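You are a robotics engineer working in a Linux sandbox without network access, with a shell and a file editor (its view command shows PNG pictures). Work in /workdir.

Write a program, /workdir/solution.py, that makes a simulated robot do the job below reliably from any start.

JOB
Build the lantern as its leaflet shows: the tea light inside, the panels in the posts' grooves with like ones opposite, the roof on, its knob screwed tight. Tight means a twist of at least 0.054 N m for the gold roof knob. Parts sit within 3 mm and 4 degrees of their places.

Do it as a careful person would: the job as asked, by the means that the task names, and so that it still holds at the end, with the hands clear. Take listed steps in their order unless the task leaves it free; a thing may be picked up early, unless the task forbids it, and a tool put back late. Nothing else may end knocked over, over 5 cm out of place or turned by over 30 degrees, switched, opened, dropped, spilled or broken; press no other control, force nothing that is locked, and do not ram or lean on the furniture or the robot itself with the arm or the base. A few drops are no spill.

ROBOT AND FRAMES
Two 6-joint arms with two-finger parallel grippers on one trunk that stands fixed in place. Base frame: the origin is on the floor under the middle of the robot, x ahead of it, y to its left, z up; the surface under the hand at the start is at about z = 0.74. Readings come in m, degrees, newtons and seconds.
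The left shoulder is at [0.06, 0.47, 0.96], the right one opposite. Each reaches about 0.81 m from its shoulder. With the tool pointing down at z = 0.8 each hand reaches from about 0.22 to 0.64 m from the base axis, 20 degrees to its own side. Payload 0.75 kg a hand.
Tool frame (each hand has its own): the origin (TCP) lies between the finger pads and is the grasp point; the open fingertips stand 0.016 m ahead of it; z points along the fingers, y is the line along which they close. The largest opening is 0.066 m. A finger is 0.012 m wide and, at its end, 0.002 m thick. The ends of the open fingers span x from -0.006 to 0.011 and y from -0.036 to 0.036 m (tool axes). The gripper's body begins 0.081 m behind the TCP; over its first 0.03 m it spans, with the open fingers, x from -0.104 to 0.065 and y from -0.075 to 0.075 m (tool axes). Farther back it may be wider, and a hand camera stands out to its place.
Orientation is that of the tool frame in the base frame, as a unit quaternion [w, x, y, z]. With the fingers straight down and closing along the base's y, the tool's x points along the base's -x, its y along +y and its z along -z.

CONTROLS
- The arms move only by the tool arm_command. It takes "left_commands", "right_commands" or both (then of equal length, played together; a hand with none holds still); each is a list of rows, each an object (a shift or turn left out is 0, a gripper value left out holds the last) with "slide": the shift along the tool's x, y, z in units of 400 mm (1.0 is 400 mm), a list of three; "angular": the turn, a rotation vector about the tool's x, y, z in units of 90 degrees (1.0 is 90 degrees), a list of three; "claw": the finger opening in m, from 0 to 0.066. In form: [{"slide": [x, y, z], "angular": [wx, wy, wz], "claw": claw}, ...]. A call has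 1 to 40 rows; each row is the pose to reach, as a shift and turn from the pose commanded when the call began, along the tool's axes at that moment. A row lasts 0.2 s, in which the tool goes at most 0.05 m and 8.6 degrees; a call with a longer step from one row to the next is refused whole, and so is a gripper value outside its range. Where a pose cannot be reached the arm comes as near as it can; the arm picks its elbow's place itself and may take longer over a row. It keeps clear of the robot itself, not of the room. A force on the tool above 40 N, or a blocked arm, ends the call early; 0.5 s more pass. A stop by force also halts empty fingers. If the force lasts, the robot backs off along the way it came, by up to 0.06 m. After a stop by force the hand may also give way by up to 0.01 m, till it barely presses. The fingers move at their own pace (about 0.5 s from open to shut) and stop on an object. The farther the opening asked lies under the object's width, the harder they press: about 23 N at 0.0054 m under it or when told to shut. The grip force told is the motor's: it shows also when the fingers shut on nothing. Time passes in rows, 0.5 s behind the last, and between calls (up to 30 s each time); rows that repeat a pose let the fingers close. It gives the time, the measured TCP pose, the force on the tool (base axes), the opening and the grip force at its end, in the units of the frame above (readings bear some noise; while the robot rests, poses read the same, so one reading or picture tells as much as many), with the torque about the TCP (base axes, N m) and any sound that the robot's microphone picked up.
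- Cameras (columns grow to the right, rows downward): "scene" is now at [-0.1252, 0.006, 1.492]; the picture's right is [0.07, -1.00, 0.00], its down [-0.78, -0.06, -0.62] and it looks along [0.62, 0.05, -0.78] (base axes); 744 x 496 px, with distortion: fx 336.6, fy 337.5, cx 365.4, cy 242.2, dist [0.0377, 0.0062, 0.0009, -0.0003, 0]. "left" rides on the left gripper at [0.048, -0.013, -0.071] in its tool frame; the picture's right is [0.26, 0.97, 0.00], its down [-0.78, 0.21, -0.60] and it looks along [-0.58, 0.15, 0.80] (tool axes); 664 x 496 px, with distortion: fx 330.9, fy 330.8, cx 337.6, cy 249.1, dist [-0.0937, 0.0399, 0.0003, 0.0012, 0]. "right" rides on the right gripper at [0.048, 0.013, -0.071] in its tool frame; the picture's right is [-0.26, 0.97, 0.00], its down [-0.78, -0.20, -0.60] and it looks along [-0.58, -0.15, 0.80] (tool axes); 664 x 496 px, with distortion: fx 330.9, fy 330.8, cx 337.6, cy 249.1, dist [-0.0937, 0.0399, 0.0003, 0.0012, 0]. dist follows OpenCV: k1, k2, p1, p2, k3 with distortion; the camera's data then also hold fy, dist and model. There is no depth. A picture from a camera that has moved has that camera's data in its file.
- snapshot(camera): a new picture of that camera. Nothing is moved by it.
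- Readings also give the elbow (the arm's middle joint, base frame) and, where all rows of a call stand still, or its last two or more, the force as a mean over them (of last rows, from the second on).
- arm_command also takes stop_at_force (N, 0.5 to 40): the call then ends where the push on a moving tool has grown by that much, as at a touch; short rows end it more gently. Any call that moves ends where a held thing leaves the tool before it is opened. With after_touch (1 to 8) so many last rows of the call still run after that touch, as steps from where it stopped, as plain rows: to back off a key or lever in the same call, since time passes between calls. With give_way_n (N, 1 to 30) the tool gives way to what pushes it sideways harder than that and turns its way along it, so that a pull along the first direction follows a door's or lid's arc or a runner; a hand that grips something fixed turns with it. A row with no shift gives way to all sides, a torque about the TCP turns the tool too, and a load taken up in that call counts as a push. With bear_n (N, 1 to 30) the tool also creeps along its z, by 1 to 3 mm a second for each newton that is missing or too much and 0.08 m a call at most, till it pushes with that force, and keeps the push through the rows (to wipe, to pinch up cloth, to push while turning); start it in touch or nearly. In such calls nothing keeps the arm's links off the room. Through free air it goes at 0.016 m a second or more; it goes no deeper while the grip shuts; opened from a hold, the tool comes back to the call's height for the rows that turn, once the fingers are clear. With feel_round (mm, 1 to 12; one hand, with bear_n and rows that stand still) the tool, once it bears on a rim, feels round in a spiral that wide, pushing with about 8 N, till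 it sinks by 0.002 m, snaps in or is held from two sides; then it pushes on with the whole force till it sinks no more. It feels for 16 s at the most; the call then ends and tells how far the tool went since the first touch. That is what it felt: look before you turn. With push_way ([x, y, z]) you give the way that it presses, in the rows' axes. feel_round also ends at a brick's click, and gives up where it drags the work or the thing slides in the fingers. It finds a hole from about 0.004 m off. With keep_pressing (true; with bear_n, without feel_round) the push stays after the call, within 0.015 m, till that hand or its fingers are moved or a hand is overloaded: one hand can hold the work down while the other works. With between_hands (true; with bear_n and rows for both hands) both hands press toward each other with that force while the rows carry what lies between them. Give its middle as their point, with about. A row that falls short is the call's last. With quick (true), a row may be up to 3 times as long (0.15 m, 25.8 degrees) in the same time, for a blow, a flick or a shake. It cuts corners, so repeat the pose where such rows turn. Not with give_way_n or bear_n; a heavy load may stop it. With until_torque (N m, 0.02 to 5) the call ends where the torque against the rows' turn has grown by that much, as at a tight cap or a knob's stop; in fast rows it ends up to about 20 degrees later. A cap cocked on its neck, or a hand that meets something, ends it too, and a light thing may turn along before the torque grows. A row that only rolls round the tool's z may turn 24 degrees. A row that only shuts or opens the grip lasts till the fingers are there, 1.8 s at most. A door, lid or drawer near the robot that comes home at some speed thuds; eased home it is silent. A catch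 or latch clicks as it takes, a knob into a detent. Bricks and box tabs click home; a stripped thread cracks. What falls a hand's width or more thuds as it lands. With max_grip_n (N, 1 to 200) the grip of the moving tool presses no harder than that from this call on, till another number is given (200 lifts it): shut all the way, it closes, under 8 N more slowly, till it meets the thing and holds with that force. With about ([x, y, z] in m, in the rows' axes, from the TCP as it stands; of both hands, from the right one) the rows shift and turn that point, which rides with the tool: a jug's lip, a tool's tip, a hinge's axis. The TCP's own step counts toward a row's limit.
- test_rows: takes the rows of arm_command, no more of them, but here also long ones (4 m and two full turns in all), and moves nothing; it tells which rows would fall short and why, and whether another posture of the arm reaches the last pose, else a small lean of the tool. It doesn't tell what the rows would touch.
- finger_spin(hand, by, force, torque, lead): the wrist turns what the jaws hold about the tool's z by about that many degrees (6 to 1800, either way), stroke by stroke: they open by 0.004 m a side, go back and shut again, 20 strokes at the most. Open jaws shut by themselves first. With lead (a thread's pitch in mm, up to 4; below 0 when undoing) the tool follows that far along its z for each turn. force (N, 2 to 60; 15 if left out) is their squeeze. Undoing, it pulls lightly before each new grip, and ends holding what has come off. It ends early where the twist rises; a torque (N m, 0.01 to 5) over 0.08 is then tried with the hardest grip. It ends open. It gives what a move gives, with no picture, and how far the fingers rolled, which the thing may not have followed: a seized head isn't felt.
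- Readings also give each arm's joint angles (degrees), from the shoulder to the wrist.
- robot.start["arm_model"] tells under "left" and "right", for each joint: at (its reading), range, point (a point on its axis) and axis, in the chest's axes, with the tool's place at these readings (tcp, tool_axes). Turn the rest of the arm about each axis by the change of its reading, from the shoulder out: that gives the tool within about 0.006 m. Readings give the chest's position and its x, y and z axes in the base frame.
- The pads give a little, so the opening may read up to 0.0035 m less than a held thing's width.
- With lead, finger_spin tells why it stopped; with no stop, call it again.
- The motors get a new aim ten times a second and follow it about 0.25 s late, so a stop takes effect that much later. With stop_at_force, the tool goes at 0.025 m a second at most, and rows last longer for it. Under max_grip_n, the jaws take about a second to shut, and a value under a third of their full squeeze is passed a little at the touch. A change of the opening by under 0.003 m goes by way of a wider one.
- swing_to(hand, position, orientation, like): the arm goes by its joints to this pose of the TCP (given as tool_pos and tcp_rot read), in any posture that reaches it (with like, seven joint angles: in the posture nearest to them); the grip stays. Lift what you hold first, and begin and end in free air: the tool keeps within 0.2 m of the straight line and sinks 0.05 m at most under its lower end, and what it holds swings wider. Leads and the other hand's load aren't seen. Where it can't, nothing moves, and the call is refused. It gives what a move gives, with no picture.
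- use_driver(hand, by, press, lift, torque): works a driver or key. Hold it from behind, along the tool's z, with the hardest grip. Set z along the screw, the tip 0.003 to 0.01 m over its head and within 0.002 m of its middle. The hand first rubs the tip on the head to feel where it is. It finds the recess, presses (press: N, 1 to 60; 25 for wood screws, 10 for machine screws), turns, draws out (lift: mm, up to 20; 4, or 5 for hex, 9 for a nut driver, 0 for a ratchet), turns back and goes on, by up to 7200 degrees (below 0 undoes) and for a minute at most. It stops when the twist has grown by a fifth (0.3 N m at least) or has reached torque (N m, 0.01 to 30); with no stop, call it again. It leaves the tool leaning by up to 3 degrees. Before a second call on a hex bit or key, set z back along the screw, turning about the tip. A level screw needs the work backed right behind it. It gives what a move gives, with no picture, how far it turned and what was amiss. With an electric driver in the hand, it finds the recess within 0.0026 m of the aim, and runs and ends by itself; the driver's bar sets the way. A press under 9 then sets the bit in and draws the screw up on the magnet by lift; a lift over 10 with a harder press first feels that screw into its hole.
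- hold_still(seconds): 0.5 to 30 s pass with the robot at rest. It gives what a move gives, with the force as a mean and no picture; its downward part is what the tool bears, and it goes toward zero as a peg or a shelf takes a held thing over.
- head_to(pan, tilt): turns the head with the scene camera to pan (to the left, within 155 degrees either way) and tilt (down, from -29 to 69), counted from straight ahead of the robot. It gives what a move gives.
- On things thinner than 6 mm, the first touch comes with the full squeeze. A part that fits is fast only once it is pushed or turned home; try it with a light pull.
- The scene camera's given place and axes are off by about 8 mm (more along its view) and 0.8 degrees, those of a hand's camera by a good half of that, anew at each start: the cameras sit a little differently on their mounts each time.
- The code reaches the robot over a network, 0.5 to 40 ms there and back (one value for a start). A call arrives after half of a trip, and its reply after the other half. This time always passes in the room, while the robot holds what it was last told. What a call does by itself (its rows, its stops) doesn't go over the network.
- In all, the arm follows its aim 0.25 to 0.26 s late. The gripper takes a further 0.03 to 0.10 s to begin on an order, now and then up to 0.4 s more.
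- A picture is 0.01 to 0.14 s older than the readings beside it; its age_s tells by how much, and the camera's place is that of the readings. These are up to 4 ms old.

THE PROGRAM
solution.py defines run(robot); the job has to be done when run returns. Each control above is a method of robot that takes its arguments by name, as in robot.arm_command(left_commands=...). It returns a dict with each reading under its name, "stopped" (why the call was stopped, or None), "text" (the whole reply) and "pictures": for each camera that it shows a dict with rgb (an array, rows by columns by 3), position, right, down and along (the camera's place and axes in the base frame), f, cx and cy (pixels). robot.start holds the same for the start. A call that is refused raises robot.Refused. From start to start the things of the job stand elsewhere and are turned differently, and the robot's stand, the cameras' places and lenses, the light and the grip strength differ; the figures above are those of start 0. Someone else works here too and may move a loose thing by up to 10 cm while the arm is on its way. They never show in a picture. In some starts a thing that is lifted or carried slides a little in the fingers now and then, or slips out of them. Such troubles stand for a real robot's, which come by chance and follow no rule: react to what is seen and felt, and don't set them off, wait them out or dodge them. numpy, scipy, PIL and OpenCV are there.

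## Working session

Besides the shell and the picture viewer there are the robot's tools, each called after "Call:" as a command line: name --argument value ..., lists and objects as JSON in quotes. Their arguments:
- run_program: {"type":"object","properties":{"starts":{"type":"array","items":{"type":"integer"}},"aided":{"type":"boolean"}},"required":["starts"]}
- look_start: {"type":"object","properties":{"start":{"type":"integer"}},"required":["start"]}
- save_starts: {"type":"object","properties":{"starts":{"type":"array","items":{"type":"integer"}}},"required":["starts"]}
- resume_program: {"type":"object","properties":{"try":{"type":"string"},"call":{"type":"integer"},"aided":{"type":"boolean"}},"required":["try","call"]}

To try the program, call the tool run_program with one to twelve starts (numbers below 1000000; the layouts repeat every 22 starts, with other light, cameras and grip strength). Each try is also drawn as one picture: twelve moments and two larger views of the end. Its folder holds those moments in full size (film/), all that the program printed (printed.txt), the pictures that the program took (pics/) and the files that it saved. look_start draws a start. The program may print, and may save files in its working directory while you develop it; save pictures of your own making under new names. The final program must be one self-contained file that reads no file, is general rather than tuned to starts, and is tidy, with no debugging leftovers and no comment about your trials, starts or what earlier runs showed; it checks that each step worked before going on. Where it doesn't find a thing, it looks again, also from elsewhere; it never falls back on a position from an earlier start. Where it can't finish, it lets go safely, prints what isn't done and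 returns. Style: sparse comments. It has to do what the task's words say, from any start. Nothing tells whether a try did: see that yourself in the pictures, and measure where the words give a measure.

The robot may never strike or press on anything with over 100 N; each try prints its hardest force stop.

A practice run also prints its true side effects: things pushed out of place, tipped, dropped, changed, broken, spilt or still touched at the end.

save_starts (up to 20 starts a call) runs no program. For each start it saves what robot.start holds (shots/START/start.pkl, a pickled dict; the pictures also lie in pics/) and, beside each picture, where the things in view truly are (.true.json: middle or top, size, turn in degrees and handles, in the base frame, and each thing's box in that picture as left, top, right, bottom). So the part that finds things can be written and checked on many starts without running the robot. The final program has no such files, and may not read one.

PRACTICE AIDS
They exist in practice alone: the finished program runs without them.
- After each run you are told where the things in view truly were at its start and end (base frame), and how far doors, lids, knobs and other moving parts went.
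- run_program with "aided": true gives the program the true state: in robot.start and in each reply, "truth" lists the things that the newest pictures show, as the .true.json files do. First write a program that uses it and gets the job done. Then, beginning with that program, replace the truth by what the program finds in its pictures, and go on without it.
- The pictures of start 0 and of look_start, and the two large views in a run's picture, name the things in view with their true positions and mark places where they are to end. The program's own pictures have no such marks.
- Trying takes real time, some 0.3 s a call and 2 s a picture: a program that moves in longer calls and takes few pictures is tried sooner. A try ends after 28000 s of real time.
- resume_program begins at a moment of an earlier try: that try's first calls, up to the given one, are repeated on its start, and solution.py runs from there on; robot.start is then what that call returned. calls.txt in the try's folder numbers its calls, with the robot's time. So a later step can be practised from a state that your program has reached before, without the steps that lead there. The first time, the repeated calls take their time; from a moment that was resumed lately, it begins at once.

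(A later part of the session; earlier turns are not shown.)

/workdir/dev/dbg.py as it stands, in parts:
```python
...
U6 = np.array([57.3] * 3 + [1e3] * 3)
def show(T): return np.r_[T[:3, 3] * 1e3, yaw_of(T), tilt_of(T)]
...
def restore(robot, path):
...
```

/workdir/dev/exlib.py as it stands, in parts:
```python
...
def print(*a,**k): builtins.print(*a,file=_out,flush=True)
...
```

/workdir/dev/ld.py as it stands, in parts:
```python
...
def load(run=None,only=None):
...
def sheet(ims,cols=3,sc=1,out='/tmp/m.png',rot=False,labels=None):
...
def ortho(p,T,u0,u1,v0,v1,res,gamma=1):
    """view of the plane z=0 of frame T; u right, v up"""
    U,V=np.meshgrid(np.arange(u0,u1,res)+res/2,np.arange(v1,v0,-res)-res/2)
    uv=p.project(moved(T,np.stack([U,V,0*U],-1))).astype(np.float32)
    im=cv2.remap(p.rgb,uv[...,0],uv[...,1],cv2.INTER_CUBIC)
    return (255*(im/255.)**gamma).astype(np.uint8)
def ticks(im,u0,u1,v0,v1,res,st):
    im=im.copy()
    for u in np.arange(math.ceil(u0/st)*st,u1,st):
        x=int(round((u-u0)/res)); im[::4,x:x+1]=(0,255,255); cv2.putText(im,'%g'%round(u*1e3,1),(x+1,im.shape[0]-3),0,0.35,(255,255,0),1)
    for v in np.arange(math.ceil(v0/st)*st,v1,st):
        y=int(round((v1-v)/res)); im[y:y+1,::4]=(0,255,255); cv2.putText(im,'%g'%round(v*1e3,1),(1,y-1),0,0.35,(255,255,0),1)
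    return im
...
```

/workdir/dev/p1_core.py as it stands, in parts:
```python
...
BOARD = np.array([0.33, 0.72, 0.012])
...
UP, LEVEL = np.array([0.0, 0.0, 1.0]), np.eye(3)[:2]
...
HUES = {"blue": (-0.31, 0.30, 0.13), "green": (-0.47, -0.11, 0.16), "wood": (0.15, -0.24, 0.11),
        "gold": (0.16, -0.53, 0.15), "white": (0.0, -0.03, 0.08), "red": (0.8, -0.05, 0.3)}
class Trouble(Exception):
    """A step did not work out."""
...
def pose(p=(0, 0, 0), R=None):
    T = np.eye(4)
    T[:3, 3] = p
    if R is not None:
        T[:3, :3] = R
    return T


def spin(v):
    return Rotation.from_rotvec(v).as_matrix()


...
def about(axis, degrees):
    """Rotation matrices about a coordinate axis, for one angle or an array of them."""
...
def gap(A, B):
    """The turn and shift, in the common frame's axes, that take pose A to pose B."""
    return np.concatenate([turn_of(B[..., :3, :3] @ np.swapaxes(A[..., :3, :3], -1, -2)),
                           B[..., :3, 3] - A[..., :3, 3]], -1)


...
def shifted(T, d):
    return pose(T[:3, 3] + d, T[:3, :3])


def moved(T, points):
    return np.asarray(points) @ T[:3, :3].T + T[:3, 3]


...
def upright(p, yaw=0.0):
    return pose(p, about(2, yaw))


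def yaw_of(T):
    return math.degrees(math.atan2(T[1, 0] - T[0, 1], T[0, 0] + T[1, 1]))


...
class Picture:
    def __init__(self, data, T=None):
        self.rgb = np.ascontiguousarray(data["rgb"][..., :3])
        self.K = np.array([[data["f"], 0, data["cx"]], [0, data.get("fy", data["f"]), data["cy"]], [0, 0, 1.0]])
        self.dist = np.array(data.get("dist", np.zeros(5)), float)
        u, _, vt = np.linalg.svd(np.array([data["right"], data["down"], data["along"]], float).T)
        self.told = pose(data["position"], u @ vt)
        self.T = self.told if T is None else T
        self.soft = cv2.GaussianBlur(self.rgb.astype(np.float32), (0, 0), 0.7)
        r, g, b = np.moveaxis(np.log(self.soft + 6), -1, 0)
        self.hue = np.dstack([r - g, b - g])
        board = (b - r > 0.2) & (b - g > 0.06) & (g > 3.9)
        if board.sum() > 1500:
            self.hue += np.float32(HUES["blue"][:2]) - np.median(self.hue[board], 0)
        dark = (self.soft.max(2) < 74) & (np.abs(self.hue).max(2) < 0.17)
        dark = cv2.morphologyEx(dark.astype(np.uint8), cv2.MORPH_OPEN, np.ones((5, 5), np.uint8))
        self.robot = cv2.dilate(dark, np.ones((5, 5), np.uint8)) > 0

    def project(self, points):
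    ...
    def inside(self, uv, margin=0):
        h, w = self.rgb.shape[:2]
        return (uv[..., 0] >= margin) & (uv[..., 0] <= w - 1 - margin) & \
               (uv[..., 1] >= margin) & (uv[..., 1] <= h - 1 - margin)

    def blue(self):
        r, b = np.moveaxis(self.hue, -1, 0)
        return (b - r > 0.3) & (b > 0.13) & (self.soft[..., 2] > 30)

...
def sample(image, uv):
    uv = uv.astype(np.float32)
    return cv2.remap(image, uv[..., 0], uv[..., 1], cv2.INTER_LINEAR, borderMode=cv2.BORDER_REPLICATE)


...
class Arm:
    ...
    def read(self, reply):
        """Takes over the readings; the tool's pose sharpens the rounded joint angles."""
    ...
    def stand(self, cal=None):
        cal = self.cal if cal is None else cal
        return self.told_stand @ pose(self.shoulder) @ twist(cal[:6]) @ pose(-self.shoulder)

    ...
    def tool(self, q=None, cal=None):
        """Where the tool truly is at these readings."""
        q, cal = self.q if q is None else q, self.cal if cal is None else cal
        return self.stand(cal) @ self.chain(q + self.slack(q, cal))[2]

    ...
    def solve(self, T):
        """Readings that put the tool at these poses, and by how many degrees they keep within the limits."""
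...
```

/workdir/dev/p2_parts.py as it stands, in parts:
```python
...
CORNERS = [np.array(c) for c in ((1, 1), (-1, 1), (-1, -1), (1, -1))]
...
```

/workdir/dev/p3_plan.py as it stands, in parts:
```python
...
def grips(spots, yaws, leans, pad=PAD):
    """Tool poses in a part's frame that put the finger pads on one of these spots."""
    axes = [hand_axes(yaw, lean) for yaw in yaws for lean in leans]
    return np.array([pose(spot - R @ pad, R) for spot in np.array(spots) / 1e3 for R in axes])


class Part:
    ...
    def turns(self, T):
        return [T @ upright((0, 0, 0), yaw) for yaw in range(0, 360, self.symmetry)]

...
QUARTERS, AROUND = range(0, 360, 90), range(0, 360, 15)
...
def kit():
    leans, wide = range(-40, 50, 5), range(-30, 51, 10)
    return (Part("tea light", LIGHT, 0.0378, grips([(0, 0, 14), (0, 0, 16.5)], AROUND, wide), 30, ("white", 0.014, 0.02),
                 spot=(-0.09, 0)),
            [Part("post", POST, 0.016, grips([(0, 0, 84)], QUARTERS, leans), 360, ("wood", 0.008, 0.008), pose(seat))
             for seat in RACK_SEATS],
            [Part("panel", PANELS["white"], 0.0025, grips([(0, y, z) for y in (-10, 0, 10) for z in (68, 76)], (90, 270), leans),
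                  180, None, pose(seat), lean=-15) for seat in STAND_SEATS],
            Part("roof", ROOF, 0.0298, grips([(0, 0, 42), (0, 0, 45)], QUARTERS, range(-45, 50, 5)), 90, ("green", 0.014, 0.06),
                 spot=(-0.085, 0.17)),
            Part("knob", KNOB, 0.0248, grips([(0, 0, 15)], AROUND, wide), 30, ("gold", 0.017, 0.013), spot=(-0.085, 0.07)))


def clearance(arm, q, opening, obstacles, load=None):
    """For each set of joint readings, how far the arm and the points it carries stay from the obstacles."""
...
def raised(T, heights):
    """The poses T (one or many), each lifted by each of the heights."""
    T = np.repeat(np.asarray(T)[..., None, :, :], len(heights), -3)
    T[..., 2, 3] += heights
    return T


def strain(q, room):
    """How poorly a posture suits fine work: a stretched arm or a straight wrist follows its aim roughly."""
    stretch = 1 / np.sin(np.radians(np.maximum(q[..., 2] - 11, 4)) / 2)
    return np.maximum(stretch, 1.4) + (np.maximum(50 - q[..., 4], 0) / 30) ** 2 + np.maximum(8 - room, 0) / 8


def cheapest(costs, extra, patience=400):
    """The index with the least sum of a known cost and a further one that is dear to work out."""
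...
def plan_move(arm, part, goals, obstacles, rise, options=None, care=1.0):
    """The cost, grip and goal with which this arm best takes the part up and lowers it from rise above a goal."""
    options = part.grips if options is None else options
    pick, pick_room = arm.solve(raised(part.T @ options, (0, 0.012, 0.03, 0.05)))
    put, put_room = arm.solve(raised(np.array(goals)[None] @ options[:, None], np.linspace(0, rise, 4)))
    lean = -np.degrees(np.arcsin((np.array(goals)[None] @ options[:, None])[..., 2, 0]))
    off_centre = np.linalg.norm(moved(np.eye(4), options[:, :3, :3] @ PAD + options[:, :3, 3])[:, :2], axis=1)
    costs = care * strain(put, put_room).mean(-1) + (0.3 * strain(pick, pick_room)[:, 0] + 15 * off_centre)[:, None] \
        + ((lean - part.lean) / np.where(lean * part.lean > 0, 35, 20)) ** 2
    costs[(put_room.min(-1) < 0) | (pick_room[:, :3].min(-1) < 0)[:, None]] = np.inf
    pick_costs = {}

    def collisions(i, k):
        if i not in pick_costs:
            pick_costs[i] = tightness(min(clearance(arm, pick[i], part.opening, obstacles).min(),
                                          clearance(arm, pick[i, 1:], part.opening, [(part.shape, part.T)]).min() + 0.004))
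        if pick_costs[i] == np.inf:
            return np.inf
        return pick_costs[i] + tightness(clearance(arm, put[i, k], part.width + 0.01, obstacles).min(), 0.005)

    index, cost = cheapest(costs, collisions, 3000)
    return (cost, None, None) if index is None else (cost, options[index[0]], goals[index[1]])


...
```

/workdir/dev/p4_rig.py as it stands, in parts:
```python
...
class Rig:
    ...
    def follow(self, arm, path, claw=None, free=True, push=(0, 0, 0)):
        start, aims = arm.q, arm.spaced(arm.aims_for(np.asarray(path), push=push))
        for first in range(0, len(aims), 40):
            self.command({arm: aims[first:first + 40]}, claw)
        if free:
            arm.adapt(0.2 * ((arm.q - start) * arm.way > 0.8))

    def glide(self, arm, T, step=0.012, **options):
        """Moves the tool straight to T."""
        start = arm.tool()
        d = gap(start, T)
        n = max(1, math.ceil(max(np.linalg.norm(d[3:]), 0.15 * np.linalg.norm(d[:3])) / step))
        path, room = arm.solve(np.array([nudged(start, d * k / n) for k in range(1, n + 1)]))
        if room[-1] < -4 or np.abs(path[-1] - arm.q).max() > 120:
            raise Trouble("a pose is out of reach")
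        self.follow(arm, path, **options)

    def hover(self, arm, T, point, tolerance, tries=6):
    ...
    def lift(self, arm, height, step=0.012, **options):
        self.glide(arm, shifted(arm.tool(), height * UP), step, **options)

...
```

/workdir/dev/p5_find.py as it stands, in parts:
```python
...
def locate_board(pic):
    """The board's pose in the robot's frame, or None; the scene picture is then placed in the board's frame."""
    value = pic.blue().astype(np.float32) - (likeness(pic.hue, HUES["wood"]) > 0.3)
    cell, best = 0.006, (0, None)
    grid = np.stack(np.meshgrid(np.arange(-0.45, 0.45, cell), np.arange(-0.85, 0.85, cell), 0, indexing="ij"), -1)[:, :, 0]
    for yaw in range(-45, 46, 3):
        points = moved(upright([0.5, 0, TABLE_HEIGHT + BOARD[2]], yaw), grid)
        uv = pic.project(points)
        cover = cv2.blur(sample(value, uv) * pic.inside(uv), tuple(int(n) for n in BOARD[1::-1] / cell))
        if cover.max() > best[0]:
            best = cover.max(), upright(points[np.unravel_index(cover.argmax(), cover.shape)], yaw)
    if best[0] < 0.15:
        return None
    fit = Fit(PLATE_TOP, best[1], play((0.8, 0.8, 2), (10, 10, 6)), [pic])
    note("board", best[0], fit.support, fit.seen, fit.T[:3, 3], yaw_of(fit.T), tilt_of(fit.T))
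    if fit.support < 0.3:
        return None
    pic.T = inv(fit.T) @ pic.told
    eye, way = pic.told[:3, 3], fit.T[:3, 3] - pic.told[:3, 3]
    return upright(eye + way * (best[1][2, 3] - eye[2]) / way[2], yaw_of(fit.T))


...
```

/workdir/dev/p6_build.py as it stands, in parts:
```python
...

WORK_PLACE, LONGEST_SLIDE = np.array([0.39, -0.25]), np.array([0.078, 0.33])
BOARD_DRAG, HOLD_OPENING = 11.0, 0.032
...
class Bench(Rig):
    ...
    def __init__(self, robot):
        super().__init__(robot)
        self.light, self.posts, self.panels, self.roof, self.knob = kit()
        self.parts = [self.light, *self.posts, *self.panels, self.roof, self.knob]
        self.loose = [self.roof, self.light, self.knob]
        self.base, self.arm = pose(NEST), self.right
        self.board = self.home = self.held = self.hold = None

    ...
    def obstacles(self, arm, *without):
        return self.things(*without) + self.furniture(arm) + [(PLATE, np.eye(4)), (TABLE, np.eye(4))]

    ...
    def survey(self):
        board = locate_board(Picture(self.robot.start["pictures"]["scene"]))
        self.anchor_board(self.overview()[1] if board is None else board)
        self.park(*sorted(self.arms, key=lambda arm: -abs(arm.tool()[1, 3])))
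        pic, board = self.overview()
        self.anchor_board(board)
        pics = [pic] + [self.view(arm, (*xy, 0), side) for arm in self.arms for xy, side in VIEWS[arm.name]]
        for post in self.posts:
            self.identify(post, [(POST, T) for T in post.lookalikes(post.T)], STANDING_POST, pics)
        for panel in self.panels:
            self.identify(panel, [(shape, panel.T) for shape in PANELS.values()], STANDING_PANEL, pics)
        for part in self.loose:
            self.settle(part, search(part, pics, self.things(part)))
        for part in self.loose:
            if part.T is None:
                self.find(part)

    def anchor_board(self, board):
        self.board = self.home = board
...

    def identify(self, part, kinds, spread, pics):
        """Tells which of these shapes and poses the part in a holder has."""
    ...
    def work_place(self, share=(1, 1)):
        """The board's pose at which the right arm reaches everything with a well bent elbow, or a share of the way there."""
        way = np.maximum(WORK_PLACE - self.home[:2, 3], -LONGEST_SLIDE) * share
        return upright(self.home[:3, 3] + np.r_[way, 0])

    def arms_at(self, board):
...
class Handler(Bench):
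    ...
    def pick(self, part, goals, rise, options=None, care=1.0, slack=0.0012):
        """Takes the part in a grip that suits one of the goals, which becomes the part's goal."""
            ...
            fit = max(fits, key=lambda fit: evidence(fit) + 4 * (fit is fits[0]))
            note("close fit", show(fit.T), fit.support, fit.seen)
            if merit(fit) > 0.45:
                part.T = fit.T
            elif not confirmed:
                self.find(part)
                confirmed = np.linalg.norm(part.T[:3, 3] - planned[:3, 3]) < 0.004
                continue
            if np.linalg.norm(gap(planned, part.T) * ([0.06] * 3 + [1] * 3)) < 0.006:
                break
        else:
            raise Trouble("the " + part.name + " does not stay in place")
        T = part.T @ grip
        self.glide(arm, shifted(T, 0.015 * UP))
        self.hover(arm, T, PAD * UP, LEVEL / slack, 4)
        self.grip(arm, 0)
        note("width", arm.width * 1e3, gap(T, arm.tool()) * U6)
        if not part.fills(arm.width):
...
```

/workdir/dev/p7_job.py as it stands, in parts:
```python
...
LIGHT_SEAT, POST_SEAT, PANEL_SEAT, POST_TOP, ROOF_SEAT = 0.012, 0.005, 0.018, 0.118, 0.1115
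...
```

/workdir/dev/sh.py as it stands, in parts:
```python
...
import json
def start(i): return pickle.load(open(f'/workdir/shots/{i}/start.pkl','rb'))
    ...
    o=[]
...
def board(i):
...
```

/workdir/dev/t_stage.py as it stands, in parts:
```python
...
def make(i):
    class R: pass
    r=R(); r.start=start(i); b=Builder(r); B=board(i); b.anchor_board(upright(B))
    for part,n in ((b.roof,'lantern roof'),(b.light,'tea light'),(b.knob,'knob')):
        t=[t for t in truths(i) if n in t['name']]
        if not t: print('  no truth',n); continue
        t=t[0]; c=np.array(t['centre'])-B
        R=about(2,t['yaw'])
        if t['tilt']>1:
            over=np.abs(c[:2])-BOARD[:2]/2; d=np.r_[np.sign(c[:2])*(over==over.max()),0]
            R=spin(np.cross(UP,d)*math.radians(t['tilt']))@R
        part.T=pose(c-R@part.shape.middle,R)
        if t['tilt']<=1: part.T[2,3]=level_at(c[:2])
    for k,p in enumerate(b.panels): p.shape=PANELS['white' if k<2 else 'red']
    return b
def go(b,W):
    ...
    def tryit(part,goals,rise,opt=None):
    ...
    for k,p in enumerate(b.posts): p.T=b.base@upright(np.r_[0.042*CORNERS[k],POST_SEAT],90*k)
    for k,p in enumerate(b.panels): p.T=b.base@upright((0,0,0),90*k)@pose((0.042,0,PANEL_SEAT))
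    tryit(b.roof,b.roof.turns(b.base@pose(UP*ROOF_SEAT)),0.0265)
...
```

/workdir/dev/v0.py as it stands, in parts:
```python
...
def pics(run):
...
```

View /tmp/m.png

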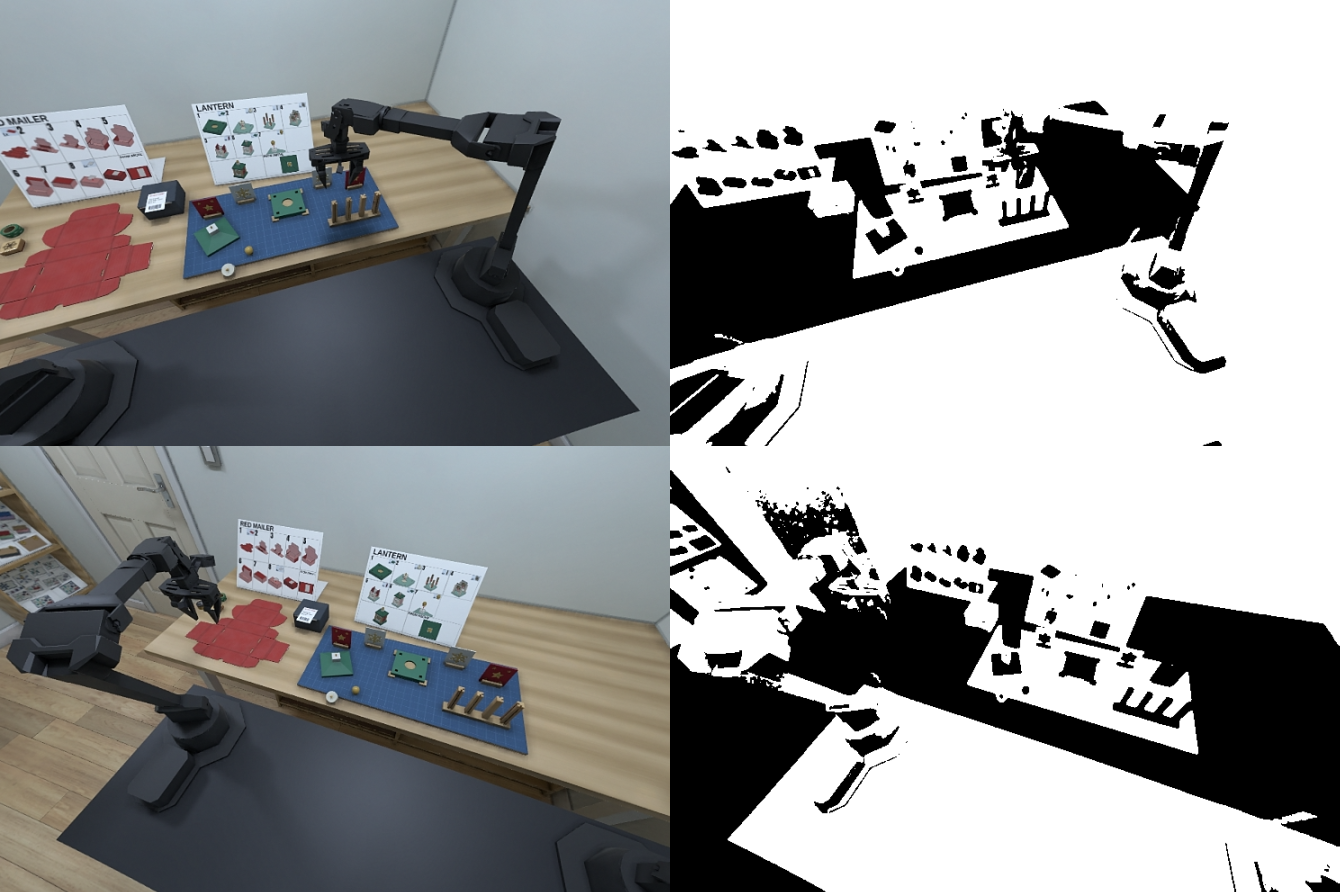

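Call:
save_starts --starts '[28,44,45,46,47,48,49,50,51,52,53,54,55,56,57,58,59,60,61,62]'

```text
shots/28: start.pkl, pics/000_scene.true.json, pics/000_right.true.json, pics/000_left.true.json
shots/44: start.pkl, pics/000_scene.true.json, pics/000_right.true.json, pics/000_left.true.json
shots/45: start.pkl, pics/000_scene.true.json, pics/000_right.true.json, pics/000_left.true.json
shots/46: start.pkl, pics/000_scene.true.json, pics/000_right.true.json, pics/000_left.true.json
shots/47: start.pkl, pics/000_scene.true.json, pics/000_right.true.json, pics/000_left.true.json
shots/48: start.pkl, pics/000_scene.true.json, pics/000_right.true.json, pics/000_left.true.json
shots/49: start.pkl, pics/000_scene.true.json, pics/000_right.true.json, pics/000_left.true.json
shots/50: start.pkl, pics/000_scene.true.json, pics/000_right.true.json, pics/000_left.true.json
shots/51: start.pkl, pics/000_scene.true.json, pics/000_right.true.json, pics/000_left.true.json
shots/52: start.pkl, pics/000_scene.true.json, pics/000_right.true.json, pics/000_left.true.json
shots/53: start.pkl, pics/000_scene.true.json, pics/000_right.true.json, pics/000_left.true.json
shots/54: start.pkl, pics/000_scene.true.json, pics/000_right.true.json, pics/000_left.true.json
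shots/55: start.pkl, pics/000_scene.true.json, pics/000_right.true.json, pics/000_left.true.json
shots/56: start.pkl, pics/000_scene.true.json, pics/000_right.true.json, pics/000_left.true.json
shots/57: start.pkl, pics/000_scene.true.json, pics/000_right.true.json, pics/000_left.true.json
shots/58: start.pkl, pics/000_scene.true.json, pics/000_right.true.json, pics/000_left.true.json
shots/59: start.pkl, pics/000_scene.true.json, pics/000_right.true.json, pics/000_left.true.json
shots/60: start.pkl, pics/000_scene.true.json, pics/000_right.true.json, pics/000_left.true.json
shots/61: start.pkl, pics/000_scene.true.json, pics/000_right.true.json, pics/000_left.true.json
shots/62: start.pkl, pics/000_scene.true.json, pics/000_right.true.json, pics/000_left.true.json
```

```bash
ls /workdir/shots | sort -n | tr '\n' ' '
```

```text
0 1 2 3 4 5 6 7 8 9 10 11 12 13 14 15 16 17 18 19 20 21 22 23 28 44 45 46 47 48 49 50 51 52 53 54 55 56 57 58 59 60 61 62 
```

Call:
save_starts --starts '[63,64,65,66,67,68,69,70,71,72,73,74,75,76,77,78,79,80,81,82]'

```text
shots/63: start.pkl, pics/000_scene.true.json, pics/000_right.true.json, pics/000_left.true.json
shots/64: start.pkl, pics/000_scene.true.json, pics/000_right.true.json, pics/000_left.true.json
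shots/65: start.pkl, pics/000_scene.true.json, pics/000_right.true.json, pics/000_left.true.json
shots/66: start.pkl, pics/000_scene.true.json, pics/000_right.true.json, pics/000_left.true.json
shots/67: start.pkl, pics/000_scene.true.json, pics/000_right.true.json, pics/000_left.true.json
shots/68: start.pkl, pics/000_scene.true.json, pics/000_right.true.json, pics/000_left.true.json
shots/69: start.pkl, pics/000_scene.true.json, pics/000_right.true.json, pics/000_left.true.json
shots/70: start.pkl, pics/000_scene.true.json, pics/000_right.true.json, pics/000_left.true.json
shots/71: start.pkl, pics/000_scene.true.json, pics/000_right.true.json, pics/000_left.true.json
shots/72: start.pkl, pics/000_scene.true.json, pics/000_right.true.json, pics/000_left.true.json
shots/73: start.pkl, pics/000_scene.true.json, pics/000_right.true.json, pics/000_left.true.json
shots/74: start.pkl, pics/000_scene.true.json, pics/000_right.true.json, pics/000_left.true.json
shots/75: start.pkl, pics/000_scene.true.json, pics/000_right.true.json, pics/000_left.true.json
shots/76: start.pkl, pics/000_scene.true.json, pics/000_right.true.json, pics/000_left.true.json
shots/77: start.pkl, pics/000_scene.true.json, pics/000_right.true.json, pics/000_left.true.json
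shots/78: start.pkl, pics/000_scene.true.json, pics/000_right.true.json, pics/000_left.true.json
shots/79: start.pkl, pics/000_scene.true.json, pics/000_right.true.json, pics/000_left.true.json
shots/80: start.pkl, pics/000_scene.true.json, pics/000_right.true.json, pics/000_left.true.json
shots/81: start.pkl, pics/000_scene.true.json, pics/000_right.true.json, pics/000_left.true.json
shots/82: start.pkl, pics/000_scene.true.json, pics/000_right.true.json, pics/000_left.true.json
```

Call:
save_starts --starts '[83,84,85,86,87,88,89,90,91,92,93,94,95,96,97,98,99,24,26,27]'

```text
shots/83: start.pkl, pics/000_scene.true.json, pics/000_right.true.json, pics/000_left.true.json
shots/84: start.pkl, pics/000_scene.true.json, pics/000_right.true.json, pics/000_left.true.json
shots/85: start.pkl, pics/000_scene.true.json, pics/000_right.true.json, pics/000_left.true.json
shots/86: start.pkl, pics/000_scene.true.json, pics/000_right.true.json, pics/000_left.true.json
shots/87: start.pkl, pics/000_scene.true.json, pics/000_right.true.json, pics/000_left.true.json
shots/88: start.pkl, pics/000_scene.true.json, pics/000_right.true.json, pics/000_left.true.json
shots/89: start.pkl, pics/000_scene.true.json, pics/000_right.true.json, pics/000_left.true.json
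shots/90: start.pkl, pics/000_scene.true.json, pics/000_right.true.json, pics/000_left.true.json
shots/91: start.pkl, pics/000_scene.true.json, pics/000_right.true.json, pics/000_left.true.json
shots/92: start.pkl, pics/000_scene.true.json, pics/000_right.true.json, pics/000_left.true.json
shots/93: start.pkl, pics/000_scene.true.json, pics/000_right.true.json, pics/000_left.true.json
shots/94: start.pkl, pics/000_scene.true.json, pics/000_right.true.json, pics/000_left.true.json
shots/95: start.pkl, pics/000_scene.true.json, pics/000_right.true.json, pics/000_left.true.json
shots/96: start.pkl, pics/000_scene.true.json, pics/000_right.true.json, pics/000_left.true.json
shots/97: start.pkl, pics/000_scene.true.json, pics/000_right.true.json, pics/000_left.true.json
shots/98: start.pkl, pics/000_scene.true.json, pics/000_right.true.json, pics/000_left.true.json
shots/99: start.pkl, pics/000_scene.true.json, pics/000_right.true.json, pics/000_left.true.json
shots/24: start.pkl, pics/000_scene.true.json, pics/000_right.true.json, pics/000_left.true.json
shots/26: start.pkl, pics/000_scene.true.json, pics/000_right.true.json, pics/000_left.true.json
shots/27: start.pkl, pics/000_scene.true.json, pics/000_right.true.json, pics/000_left.true.json
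```

```bash
cd /workdir/dev; cat > t_cast.py <<'E'
exec(open('sh.py').read())
S=sorted(int(x) for x in os.listdir('/workdir/shots'))
R={}
for i in S:
    st=start(i); B=board(i%22)
    for cam in ('scene','left','right'):
        p=Picture(st['pictures'][cam])
        xy=np.array(list(itertools.product(np.arange(-.14,.14,.004),np.arange(-.33,.33,.004))))
        uv=p.project(np.c_[xy,0*xy[:,0]]+B); ok=p.inside(uv,1)&((np.c_[xy,0*xy[:,0]]+B-p.T[:3,3])@p.T[:3,2]>0.05); uv=uv[ok].astype(int)
        if len(uv)<300: continue
        c=p.soft[uv[:,1],uv[:,0]]; l=np.log(c+6); bl=l[:,2]-l[:,0]; k=bl>np.quantile(bl,0.8)-0.12
        R.setdefault(cam,[]).append([i,*np.median(l[k,0]-l[k,1])[None],np.median(l[k,2]-l[k,1]),np.median(c[k,1]),np.quantile(c[k,1],0.05)])
for cam,a in R.items():
    a=np.array(a); print(cam,len(a)); print(np.quantile(a[:,1:],[0,0.05,0.5,0.95,1],axis=0)); d=a[:,2]-a[:,1]; o=d.argsort(); print('least blue',a[o[:4],0],d[o[:4]],'most',a[o[-5:],0],d[o[-5:]],'dark',a[a[:,3].argsort()[:4],0],'bright',a[a[:,3].argsort()[-4:],0])
E
python3 t_cast.py
```

```text
scene 84
[[-0.38  0.17 70.34 42.68]
 [-0.34  0.27 74.76 49.87]
 [-0.31  0.3  84.79 62.32]
 [-0.26  0.33 96.45 76.82]
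 [-0.12  0.38 99.78 80.14]]
least blue [19. 47. 81.  4.] [0.29 0.34 0.52 0.53] most [13. 73. 75. 60. 28.] [0.66 0.66 0.67 0.71 0.74] dark [64. 55.  1. 51.] bright [79. 74. 97. 66.]
left 73
[[ -0.48   0.22  59.92  42.82]
 [ -0.34   0.26  75.14  49.25]
 [ -0.31   0.3   87.68  63.37]
 [ -0.25   0.33 103.12  76.85]
 [ -0.2    0.38 129.09  99.34]]
least blue [67.  0. 52. 71.] [0.43 0.5  0.5  0.51] most [ 7. 51.  3. 26. 53.] [0.67 0.67 0.7  0.7  0.86] dark [73. 95. 89.  3.] bright [49. 12. 53. 13.]
right 84
[[ -0.4    0.21  66.79  38.31]
 [ -0.34   0.25  76.5   45.05]
 [ -0.29   0.3   88.39  62.3 ]
 [ -0.24   0.33  99.64  75.27]
 [ -0.19   0.35 108.93  78.86]]
least blue [69. 56. 22. 70.] [0.39 0.46 0.47 0.48] most [ 3. 46.  9. 11. 79.] [0.67 0.67 0.68 0.7  0.75] dark [28. 87. 45. 86.] bright [50. 57. 90. 13.]
```

```bash
cd /workdir/dev; python3 - <<'E'
def sub(f,a,b):
    s=open(f).read(); assert s.count(a)==1,(f,a,s.count(a)); open(f,'w').write(s.replace(a,b))
sub('p1_core.py','''        board = (b - r > 0.2) & (b - g > 0.06) & (g > 3.9)
        if board.sum() > 1500:
            self.hue += np.float32(HUES["blue"][:2]) - np.median(self.hue[board], 0)
''','''        # the board, by far the bluest thing in the room, sets the white balance
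        blueness = (b - r) * (g > 3.9)
        level = np.quantile(blueness, 0.995)
        if level > 0.35:
            for _ in range(3):
                board = np.abs(blueness - level) < 0.15
                level = np.median(blueness[board])
            self.hue += np.float32(HUES["blue"][:2]) - np.median(self.hue[board], 0)
''')
sub('p5_find.py','''        cover = cv2.blur(sample(value, uv) * pic.inside(uv), tuple(int(n) for n in BOARD[1::-1] / cell))
''','''        cover = cv2.blur(sample(value, uv) * pic.inside(uv), tuple(int(n) for n in BOARD[1::-1] / cell))
        cover[np.abs(points[..., 0] - 0.55) > 0.28] = 0
''')
E
cat > t_board.py <<'E'
exec(open('sh.py').read())
L=[]
def note(*a): L.append(a)
E=[]
for i in sorted(int(x) for x in os.listdir('/workdir/shots')):
    st=start(i); B=board(i%22); p=Picture(st['pictures']['scene']); L.clear(); T=locate_board(p)
    if T is None: print(i,None,L); continue
    e=np.r_[(T[:3,3]-B)*1e3,yaw_of(T)]; E.append(e)
    if np.abs(e).max()>25 or L[0][2]<0.45 or L[0][1]<0.35: print(i,e,L[0][1:4],p.blue().mean())
E=np.array(E); print(E.mean(0),E.std(0))
import glob
for f in sorted(glob.glob('/workdir/runs/033_start28/pic00[1-5].pkl')):
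    n=int(f[-7:-4]); p=load('033_start28',[n])[n]; p.T=p.told; L.clear(); T=locate_board(p); print(n,show(T),L[0][1:3],p.blue().mean())
E
python3 t_board.py
```

```text
19 None []
22 [ 30.28 -16.59  -0.    -0.73] (np.float32(0.5143424), np.float64(0.5777050877299029), np.float64(363.41146283610004)) 0.036488141692681234
49 [-25.45   8.61   0.    -0.06] (np.float32(0.484425), np.float64(0.5584556146369802), np.float64(311.9178852336347)) 0.029756872181755115
52 [-25.1   -2.9   -0.    -0.43] (np.float32(0.47149503), np.float64(0.5354536724013472), np.float64(308.5887939367285)) 0.036420395421436005
78 [-28.03 -15.7    0.    -0.64] (np.float32(0.44773912), np.float64(0.5272472573775804), np.float64(313.0214725044177)) 0.029957401144641
88 [-25.4    6.86  -0.     0.61] (np.float32(0.45681122), np.float64(0.6056366152272653), np.float64(377.2893118207014)) 0.04501333246618106
95 [-27.03   7.88   0.     0.17] (np.float32(0.47129261), np.float64(0.5764781312612722), np.float64(391.0001389722672)) 0.05892841657995144
[-1.96 -0.17  0.   -0.  ] [12.88  9.96  0.    0.45]
1 [487.57 -41.57 752.    -0.06   0.  ] (np.float32(0.49469414), np.float64(0.5844691508396266)) 0.03062673430454388
2 [492.96 -41.56 752.    -0.08   0.  ] (np.float32(0.50884616), np.float64(0.5979666613847942)) 0.029618669788414844
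3 [486.42 -41.86 752.    -0.09   0.  ] (np.float32(0.48990294), np.float64(0.5826689986099358)) 0.03203585674644468
4 [499.72 -40.17 752.    -0.16   0.  ] (np.float32(0.5225281), np.float64(0.5953086512291735)) 0.034553308185917446
5 [499.75 -40.26 752.    -0.14   0.  ] (np.float32(0.52160794), np.float64(0.5774253086625424)) 0.03466712192160944
```

```bash
cd /workdir/dev; cat > /tmp/a.py <<'E'
import os; os.chdir('/workdir/dev')
exec(open('sh.py').read())
class R: start=start(12); Refused=Trouble
b=restore(R(),'/workdir/runs/033_start34/state_panel8.pkl')
arm=b.right; p=load('033_start34',[59])[59]
print(b.board[:3,3],b.home[:3,3])
part=[x for x in b.panels if not x.done][0]
goals=[b.base@T for T in part.turns(upright((0,0,0),90)@pose((0.042,0,PANEL_SEAT)))]
c,g,goal=plan_move(arm,part,goals,b.obstacles(arm,part),0.128)
print(c,arm.solve(raised(part.T@g,(0,0.015,0.03,0.04,0.06,0.085))))
arm.cal=p.cal; arm.q=p.q
print(arm.solve(raised(part.T@g,(0,0.015,0.03,0.04,0.06,0.085))))
print(gap(shifted(part.T@g,0.04*UP),arm.tool())*U6)
T=pose((0.0625,0.2696,0),about(2,1.97)@spin([0,0,0]))
print(show(part.T)); T2=part.T.copy(); T2[:3,:3]=about(2,2.2)@T2[:3,:3]; T2[:3,3]=T[:3,3]
print(arm.solve(raised(T2@g,(0,0.015,0.03,0.04,0.06,0.085))))
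E
python3 /tmp/a.py; grep -h "^plan right panel" ../runs/033_start{34,42,35,31,33}/out.txt | grep " 2[67][0-9]\.[0-9]* *-\?0" | cut -c1-170
```

```text
[ 0.41 -0.25  0.75] [ 0.49 -0.15  0.75]
3.2794940817172273 (array([[ 44.58,  61.46,  36.47,  23.17,  62.67, 123.76],
       [ 44.58,  60.65,  35.18,  22.74,  64.6 , 124.69],
       [ 44.58,  60.06,  33.46,  22.31,  66.73, 125.67],
       [ 44.58,  59.82,  32.03,  22.03,  68.28, 126.36],
       [ 44.58,  59.83,  28.18,  21.48,  71.84, 127.89],
       [ 44.58,  60.96,  21.19,  20.84,  77.31, 130.1 ]]), array([ 6.54,  7.35,  7.94,  8.18,  8.17, -1.46]))
(array([[ 44.58,  61.53,  36.36,  23.17,  62.72, 123.77],
       [ 44.58,  60.72,  35.08,  22.74,  64.64, 124.7 ],
       [ 44.58,  60.14,  33.36,  22.31,  66.77, 125.68],
       [ 44.58,  59.9 ,  31.91,  22.03,  68.33, 126.37],
       [ 44.58,  59.92,  28.05,  21.48,  71.9 , 127.9 ],
       [ 44.58,  60.97,  21.22,  20.85,  77.29, 130.08]]), array([ 6.47,  7.28,  7.86,  8.1 ,  8.08, -1.7 ]))
[ 0.93 -0.86  0.04  1.51  1.47 15.37]
[ 60.01 270.03   0.    -0.22   1.35]
(array([[ 44.12,  63.47,  32.51,  23.7 ,  65.52, 121.91],
       [ 44.12,  62.79,  30.99,  23.29,  67.54, 122.87],
       [ 44.12,  62.4 ,  28.89,  22.89,  69.83, 123.93],
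       [ 44.12,  62.36,  27.06,  22.61,  71.56, 124.71],
       [ 44.12,  63.21,  21.56,  22.05,  75.86, 126.56],
       [ 44.11,  61.06,  21.22,  21.81,  78.17, 127.52]]), array([ 4.53,  5.21,  5.6 ,  5.64,  0.31, -9.63]))
plan right panel 3.279 [ 60.01 270.03   0.    -0.22   1.35] -> [ 39.83  41.67  18.   -90.29   0.  ] lean -30.0 q [  42.   25.  102.  -35.   37. -114.] [ 0. 10. 76.]
plan right panel 2.68 [ 60.08 270.13   0.    -0.2    1.39] -> [ 40.16  41.67  18.   -90.15   0.  ] lean -20.0 q [  39.   22.  103.  -20.   40. -129.] [ 0.  0. 76.]
plan right panel 2.952 [ 60.04 269.97   0.    -0.12   1.43] -> [ 40.42  41.93  18.   -90.18   0.  ] lean -30.0 q [  41.   23.  105.  -36.   35. -111.] [ 0. 10. 76.]
plan right panel 2.422 [ 60.24 269.97   0.     0.03   1.3 ] -> [ 39.57  41.96  18.   -90.06   0.  ] lean -20.0 q [  44.   20.  107.  -24.   41. -121.] [ 0.  0. 76.]
plan right panel 2.198 [ 60.27 270.44   0.    -0.     1.31] -> [ 40.46 -42.47  18.   -89.82   0.  ] lean -15.0 q [  26.    9.  122.   -4.   37. -141.] [ 0.  0. 76.]
```

```bash
cd /workdir/dev; cat > /tmp/a.py <<'E'
import os; os.chdir('/workdir/dev')
exec(open('t_stage.py').read().split("if __name__")[0])
class R: start=start(3); Refused=Trouble
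for run in ('033_start25','032_start3'):
  b=restore(R(),'/workdir/runs/%s/state_survey.pkl'%run); k=b.knob; print(show(k.T), moved(b.right.stand(),b.right.shoulder),moved(b.left.stand(),b.left.shoulder))
  for arm in b.arms:
    ob=b.obstacles(arm,k); out=[]
    for z in (15,20):
      Y=list(range(0,360,5)); Ls=np.arange(-60,61,2.5)
      G=grips([(0,0,z)],Y,Ls)
      q,room=arm.solve(raised(k.T@G,(0,0.012,0.03)))
      for g,qq,r,(y,l) in zip(G,q,room,itertools.product(Y,Ls)):
        if r.min()>0: out.append((clearance(arm,qq,k.opening,ob).min()*1e3,z,y,l,r.min(),*qq[0]))
    out.sort(reverse=True); print(arm.name,len(out)); print(np.array(out[:8]).round(1))
E
python3 /tmp/a.py
```

```text
[163.8  -53.25   0.     0.     0.  ] [-0.38 -0.44  0.21] [-0.39  0.5   0.21]
left 0
[]
right 993
[[   6.8   20.   200.   -22.5    3.3   37.    64.7   38.3   -7.1   53.4 -161.1]
 [   6.7   15.   200.   -22.5    2.8   37.    65.2   38.3   -7.2   52.9 -161. ]
 [   6.    20.   205.   -22.5    2.9   36.3   64.    39.7   -4.7   52.1 -167.7]
 [   6.    15.   205.   -22.5    3.    36.3   64.5   39.8   -4.7   51.6 -167.6]
 [   4.8   20.   205.   -25.     4.    36.5   61.5   45.5   -5.8   46.4 -166.5]
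 [   4.2   15.   205.   -25.     4.1   36.5   62.    45.5   -5.9   45.9 -166.4]
 [   3.7   20.   200.   -25.     5.8   37.2   62.2   44.1   -8.8   47.8 -159.5]
 [   3.2   20.   195.   -22.5    2.2   37.6   65.8   36.2   -9.4   55.3 -154.8]]
[163.77 -53.2    0.     0.     0.  ] [-0.38 -0.44  0.21] [-0.39  0.5   0.2 ]
left 0
[]
right 951
[[   6.9   20.   200.   -22.5    2.6   37.    65.4   37.    -7.    54.2 -161.1]
 [   6.7   15.   200.   -22.5    2.1   37.    65.9   37.    -7.    53.7 -161. ]
 [   6.1   20.   205.   -22.5    3.    36.3   64.7   38.5   -4.5   52.8 -167.6]
 [   6.1   15.   205.   -22.5    2.9   36.3   65.1   38.5   -4.5   52.3 -167.6]
 [   4.8   20.   205.   -25.     4.1   36.5   62.1   44.5   -5.7   47.  -166.4]
 [   4.2   15.   205.   -25.     4.2   36.5   62.6   44.5   -5.7   46.5 -166.4]
 [   3.8   20.   200.   -25.     5.3   37.2   62.7   43.1   -8.6   48.4 -159.4]
 [   3.2   20.   195.   -22.5    1.5   37.6   66.5   34.8   -9.2   56.1 -154.8]]
```

```bash
cd /workdir/dev; python3 - <<'E'
def sub(f,a,b):
    s=open(f).read(); assert s.count(a)==1,(f,a,s.count(a)); open(f,'w').write(s.replace(a,b))
sub('p3_plan.py',"leans, wide = range(-40, 50, 5), range(-30, 51, 10)","leans, wide = range(-40, 50, 5), range(-30, 51, 5)")
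sub('p3_plan.py','grips([(0, 0, 15)], AROUND, wide), 30','grips([(0, 0, 15)], range(0, 360, 5), wide), 30')
sub('p3_plan.py',"index, cost = cheapest(costs, collisions, 3000)","index, cost = cheapest(costs, collisions, 12000)")
sub('p3_plan.py','''    costs = care * strain(put, put_room).mean(-1) + (0.3 * strain(pick, pick_room)[:, 0] + 15 * off_centre)[:, None] \\
        + ((lean''','''    picking = 0.3 * strain(pick, pick_room)[:, 0] + (np.maximum(48 - pick[:, 0, 2], 0) / 10) ** 2 + 15 * off_centre
    costs = care * strain(put, put_room).mean(-1) + picking[:, None] + ((lean''')
sub('p4_rig.py','''    def glide(self, arm, T, step=0.012, **options):
        """Moves the tool straight to T."""''','''    def glide(self, arm, T, step=0.012, partly=False, **options):
        """Moves the tool straight to T, or if partly will do, as far toward it as the arm reaches."""''')
sub('p4_rig.py','''        if room[-1] < -4 or np.abs(path[-1] - arm.q).max() > 120:
            raise Trouble("a pose is out of reach")
        self.follow(arm, path, **options)
''','''        reached = (room > -4) & (np.abs(path - arm.q).max(1) < 120)
        if not reached[-1] and not partly:
            raise Trouble("a pose is out of reach")
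        if reached.any():
            self.follow(arm, path[reached], **options)
''')
sub('p4_rig.py',"self.glide(arm, shifted(arm.tool(), height * UP), step, **options)","self.glide(arm, shifted(arm.tool(), height * UP), step, True, **options)")
sub('p6_build.py','''            if np.linalg.norm(gap(planned, part.T) * ([0.06] * 3 + [1] * 3)) < 0.006:
''','''            if np.linalg.norm(gap(planned, part.T) * ([0.06] * 3 + [1] * 3)) < 0.006 \\
                    and arm.solve(raised(part.T @ grip, (0, 0.015, 0.03)))[1].min() > -1:
''')
sub('p6_build.py','WORK_PLACE, LONGEST_SLIDE = np.array([0.39, -0.25]), np.array([0.078, 0.33])','''# where the right shoulder is to stand to the board for the work, and how far the board may be slid for that
SHOULDER_PLACE, LONGEST_SLIDE = np.array([-0.33, -0.215]), np.array([0.078, 0.34])''')
sub('p6_build.py','''        way = np.maximum(WORK_PLACE - self.home[:2, 3], -LONGEST_SLIDE) * share
        return upright(self.home[:3, 3] + np.r_[way, 0])
''','''        return upright(self.home[:3, 3] + np.r_[self.way_in * share, 0])
''')
sub('p6_build.py','''        for post in self.posts:
            self.identify(''','''        if sum(pic.placed for pic in pics[1:]) < 3:
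            raise Trouble("the hands do not see the board")
        self.way_in = np.maximum(moved(self.right.stand(), self.right.shoulder)[:2] - SHOULDER_PLACE, -LONGEST_SLIDE)
        for post in self.posts:
            self.identify(''')
sub('p6_build.py','self.board = self.home = self.held = self.hold = None','self.board = self.home = self.way_in = self.held = self.hold = None')
sub('t_stage.py',"b.anchor_board(upright(B))","b.anchor_board(upright(B)); b.way_in=np.maximum(moved(b.right.stand(),b.right.shoulder)[:2]-SHOULDER_PLACE,-LONGEST_SLIDE)")
sub('t_stage.py',"""    for k,p in enumerate(b.panels): p.T=b.base@""","""    tryit(b.panels[3],[b.base@T for T in b.panels[3].turns(upright((0,0,0),90)@pose((0.042,0,PANEL_SEAT)))],0.128)
    for k,p in enumerate(b.panels): p.T=b.base@""")
E
grep -n "0.06\] \* 3" -B3 -A6 p6_build.py | head -20; python3 t_stage.py 1 2 3 4 7 10 12 14 21
```

```text
254-                self.find(part)
255-                confirmed = np.linalg.norm(part.T[:3, 3] - planned[:3, 3]) < 0.004
256-                continue
257:            if np.linalg.norm(gap(planned, part.T) * ([0.06] * 3 + [1] * 3)) < 0.006 \
258-                    and arm.solve(raised(part.T @ grip, (0, 0.015, 0.03)))[1].min() > -1:
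259-                break
260-        else:
261-            raise Trouble("the " + part.name + " does not stay in place")
262-        T = part.T @ grip
263-        self.glide(arm, shifted(T, 0.015 * UP))Traceback (most recent call last):
  File "/workdir/dev/t_stage.py", line 28, in <module>
    t0=time.time(); b=make(i); s='%d'%i
                      ~~~~^^^
  File "/workdir/dev/t_stage.py", line 6, in make
    r=R(); r.start=start(i); b=Builder(r); B=board(i); b.anchor_board(upright(B)); b.way_in=np.maximum(moved(b.right.stand(),b.right.shoulder)[:2]-SHOULDER_PLACE,-LONGEST_SLIDE)
                               ~~~~~~~^^^
  File "/tmp/all_5994.py", line 1166, in __init__
    super().__init__(robot)
    ~~~~~~~~~~~~~~~~^^^^^^^
  File "/tmp/all_5994.py", line 933, in __init__
    self.mishaps = (Trouble, robot.Refused, np.linalg.LinAlgError)
                             ^^^^^^^^^^^^^
AttributeError: 'R' object has no attribute 'Refused'
```

```bash
cd /workdir/dev; sed -i 's/r=R(); r.start=start(i);/r=R(); r.Refused=Trouble; r.start=start(i);/' t_stage.py; python3 t_stage.py 1 2 3 4 7 10 12 14 21
```

```text
1 STATION [  0. -69.] holds [1.8 0.6] knob [158. 110.   0. -53.   0.]->[-90.  60.] right 4.2; holds [0.6 0.6] tea light 2.1 panel 2.4 roof 1.9 knob 2.2 45s
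2 tea light [157. 237.   0.  91.   0.]->[-90.   0.] left 4.9; holds [1.8 0.6] tea light 1.9 panel 2.4 roof 2.1 knob 2.2 15s
3 knob [164. -53.   0. -60.   0.]->[-70. 100.] right 6.7; holds [1.8 0.6] tea light 1.9 panel 2.4 roof 2.0 knob 2.1 15sTraceback (most recent call last):
  File "/workdir/dev/t_stage.py", line 49, in <module>
    tryit(b.panels[3],[b.base@T for T in b.panels[3].turns(upright((0,0,0),90)@pose((0.042,0,PANEL_SEAT)))],0.128)
    ~~~~~^^^^^^^^^^^^^^^^^^^^^^^^^^^^^^^^^^^^^^^^^^^^^^^^^^^^^^^^^^^^^^^^^^^^^^^^^^^^^^^^^^^^^^^^^^^^^^^^^^^^^^^^^
  File "/workdir/dev/t_stage.py", line 45, in tryit
    if c==np.inf: s+=' LAZY'+aside(b,part); c=plan_move(b.right,part,goals,b.obstacles(b.right,part),rise,opt)[0]
                             ~~~~~^^^^^^^^
  File "/workdir/dev/t_stage.py", line 23, in aside
    c,arm,goals=b.plan_aside(part,b.arms)
                ~~~~~~~~~~~~^^^^^^^^^^^^^
  File "/tmp/all_6014.py", line 1541, in plan_aside
    for spot in itertools.islice(self.free_spots(part), spots):
                ~~~~~~~~~~~~~~~~^^^^^^^^^^^^^^^^^^^^^^^^^^^^^^
  File "/tmp/all_6014.py", line 1531, in free_spots
    costs = np.linalg.norm(xy - part.spot, axis=1) + 4 * np.maximum(0.04 - room, 0)
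                           ~~~^~~~~~~~~~~
TypeError: unsupported operand type(s) for -: 'float' and 'NoneType'
```

```bash
cd /workdir/dev; python3 - <<'E'
s=open('t_stage.py').read()
s=s.replace("    tryit(b.panels[3],","    for k,p in enumerate(b.panels[:3]): p.T=b.base@upright((0,0,0),(0,180,270)[k])@pose((0.042,0,PANEL_SEAT))\n    tryit(b.panels[3],")
open('t_stage.py','w').write(s)
E
python3 t_stage.py 4 7 10 12 14 21; grep -h "^plan right panel" ../runs/030_start{4,10}/out.txt | cut -c1-170
```

```text
plan right panel 2.172 [ 100.04 -149.94    0.     -0.04    1.36] -> [-2.71  0.46 18.   -0.03  0.  ] lean -20.0 q [21. 27. 95. 23. 53. 95.] [ 0.  0. 78.]
plan right panel 3.397 [100.15 150.11   0.     0.02   1.44] -> [81.29  0.41 18.   -0.03  0.  ] lean -30.0 q [15. 40. 73. 33. 62. 87.] [ 0.  0. 84.]
plan right panel 2.061 [  60.06 -269.93    0.      0.03    1.31] -> [ 39.27 -41.57  18.    89.97   0.  ] lean -20.0 q [  27.   24.   99.  -14.   38. -147.] [ 0.  0. 78.]
plan right panel 2.124 [  99.93 -149.82    0.     -0.      1.28] -> [-1.63  0.61 18.    0.01  0.  ] lean -20.0 q [21. 25. 97. 21. 53. 94.] [ 0.  0. 78.]
plan right panel 3.282 [100.09 149.86   0.    -0.01   1.44] -> [82.37  0.62 18.    0.01  0.  ] lean -30.0 q [14. 39. 75. 30. 63. 87.] [ 0.  0. 84.]
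plan right panel 2.022 [  60.12 -270.14    0.     -0.      1.35] -> [ 40.37 -41.38  18.    90.01   0.  ] lean -20.0 q [  26.   23.  102.  -16.   38. -147.] [ 0.  0. 78.]
plan right panel 3.948 [ 60.07 270.15   0.    -0.03   1.39] -> [ 40.36  42.62  18.   -89.99   0.  ] lean -40.0 q [ 40.  26. 104. -58.  28. -98.] [ 0. 10. 84.]Traceback (most recent call last):
  File "/workdir/dev/t_stage.py", line 50, in <module>
    tryit(b.panels[3],[b.base@T for T in b.panels[3].turns(upright((0,0,0),90)@pose((0.042,0,PANEL_SEAT)))],0.128)
    ~~~~~^^^^^^^^^^^^^^^^^^^^^^^^^^^^^^^^^^^^^^^^^^^^^^^^^^^^^^^^^^^^^^^^^^^^^^^^^^^^^^^^^^^^^^^^^^^^^^^^^^^^^^^^^
  File "/workdir/dev/t_stage.py", line 45, in tryit
    if c==np.inf: s+=' LAZY'+aside(b,part); c=plan_move(b.right,part,goals,b.obstacles(b.right,part),rise,opt)[0]
                             ~~~~~^^^^^^^^
  File "/workdir/dev/t_stage.py", line 23, in aside
    c,arm,goals=b.plan_aside(part,b.arms)
                ~~~~~~~~~~~~^^^^^^^^^^^^^
  File "/tmp/all_6035.py", line 1541, in plan_aside
    for spot in itertools.islice(self.free_spots(part), spots):
                ~~~~~~~~~~~~~~~~^^^^^^^^^^^^^^^^^^^^^^^^^^^^^^
  File "/tmp/all_6035.py", line 1531, in free_spots
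    costs = np.linalg.norm(xy - part.spot, axis=1) + 4 * np.maximum(0.04 - room, 0)
                           ~~~^~~~~~~~~~~
TypeError: unsupported operand type(s) for -: 'float' and 'NoneType'
```

```bash
cd /workdir/dev; cat > /tmp/a.py <<'E'
import os; os.chdir('/workdir/dev')
exec(open('t_stage.py').read().split("if __name__")[0])
ims=[]
for i in (4,10,1):
    p=Picture(start(i)['pictures']['scene']); locate_board(p)
    im=ortho(p,pose((0,0,-0.012),about(2,-90)),-0.75,0.95,-0.45,0.3,0.0025); ims.append(ticks(im,-0.75,0.95,-0.45,0.3,0.0025,0.1))
sheet(ims,2,1)
for i in (4,10):
  for X in (0.078,0.1,0.12,0.14):
    b=make(i); b.way_in=np.maximum(moved(b.right.stand(),b.right.shoulder)[:2]-SHOULDER_PLACE,[-X,-0.34]); go(b,b.work_place())
    for k,p in enumerate(b.posts): p.T=b.base@upright(np.r_[0.042*CORNERS[k],POST_SEAT],90*k)
    for k,p in enumerate(b.panels[:3]): p.T=b.base@upright((0,0,0),(0,180,270)[k])@pose((0.042,0,PANEL_SEAT))
    b.light.T=None
    part=b.panels[3]; goals=[b.base@T for T in part.turns(upright((0,0,0),90)@pose((0.042,0,PANEL_SEAT)))]
    c=plan_move(b.right,part,goals,b.obstacles(b.right,part),0.128)[0]
    c2=plan_move(b.right,part,goals,b.obstacles(b.right,part,b.roof),0.128)[0]
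    print(i,X,c,c2)
E
python3 /tmp/a.py
```

```text
4 0.078 inf inf
4 0.1 4.811286589108434 4.811286589108434
4 0.12 3.091654997430638 3.091654997430638
4 0.14 2.717777792604591 2.717777792604591
10 0.078 inf inf
10 0.1 4.767500343925161 4.767500343925161
10 0.12 3.0699669104408227 3.0699669104408227
10 0.14 2.7148293707275086 2.7148293707275086
```

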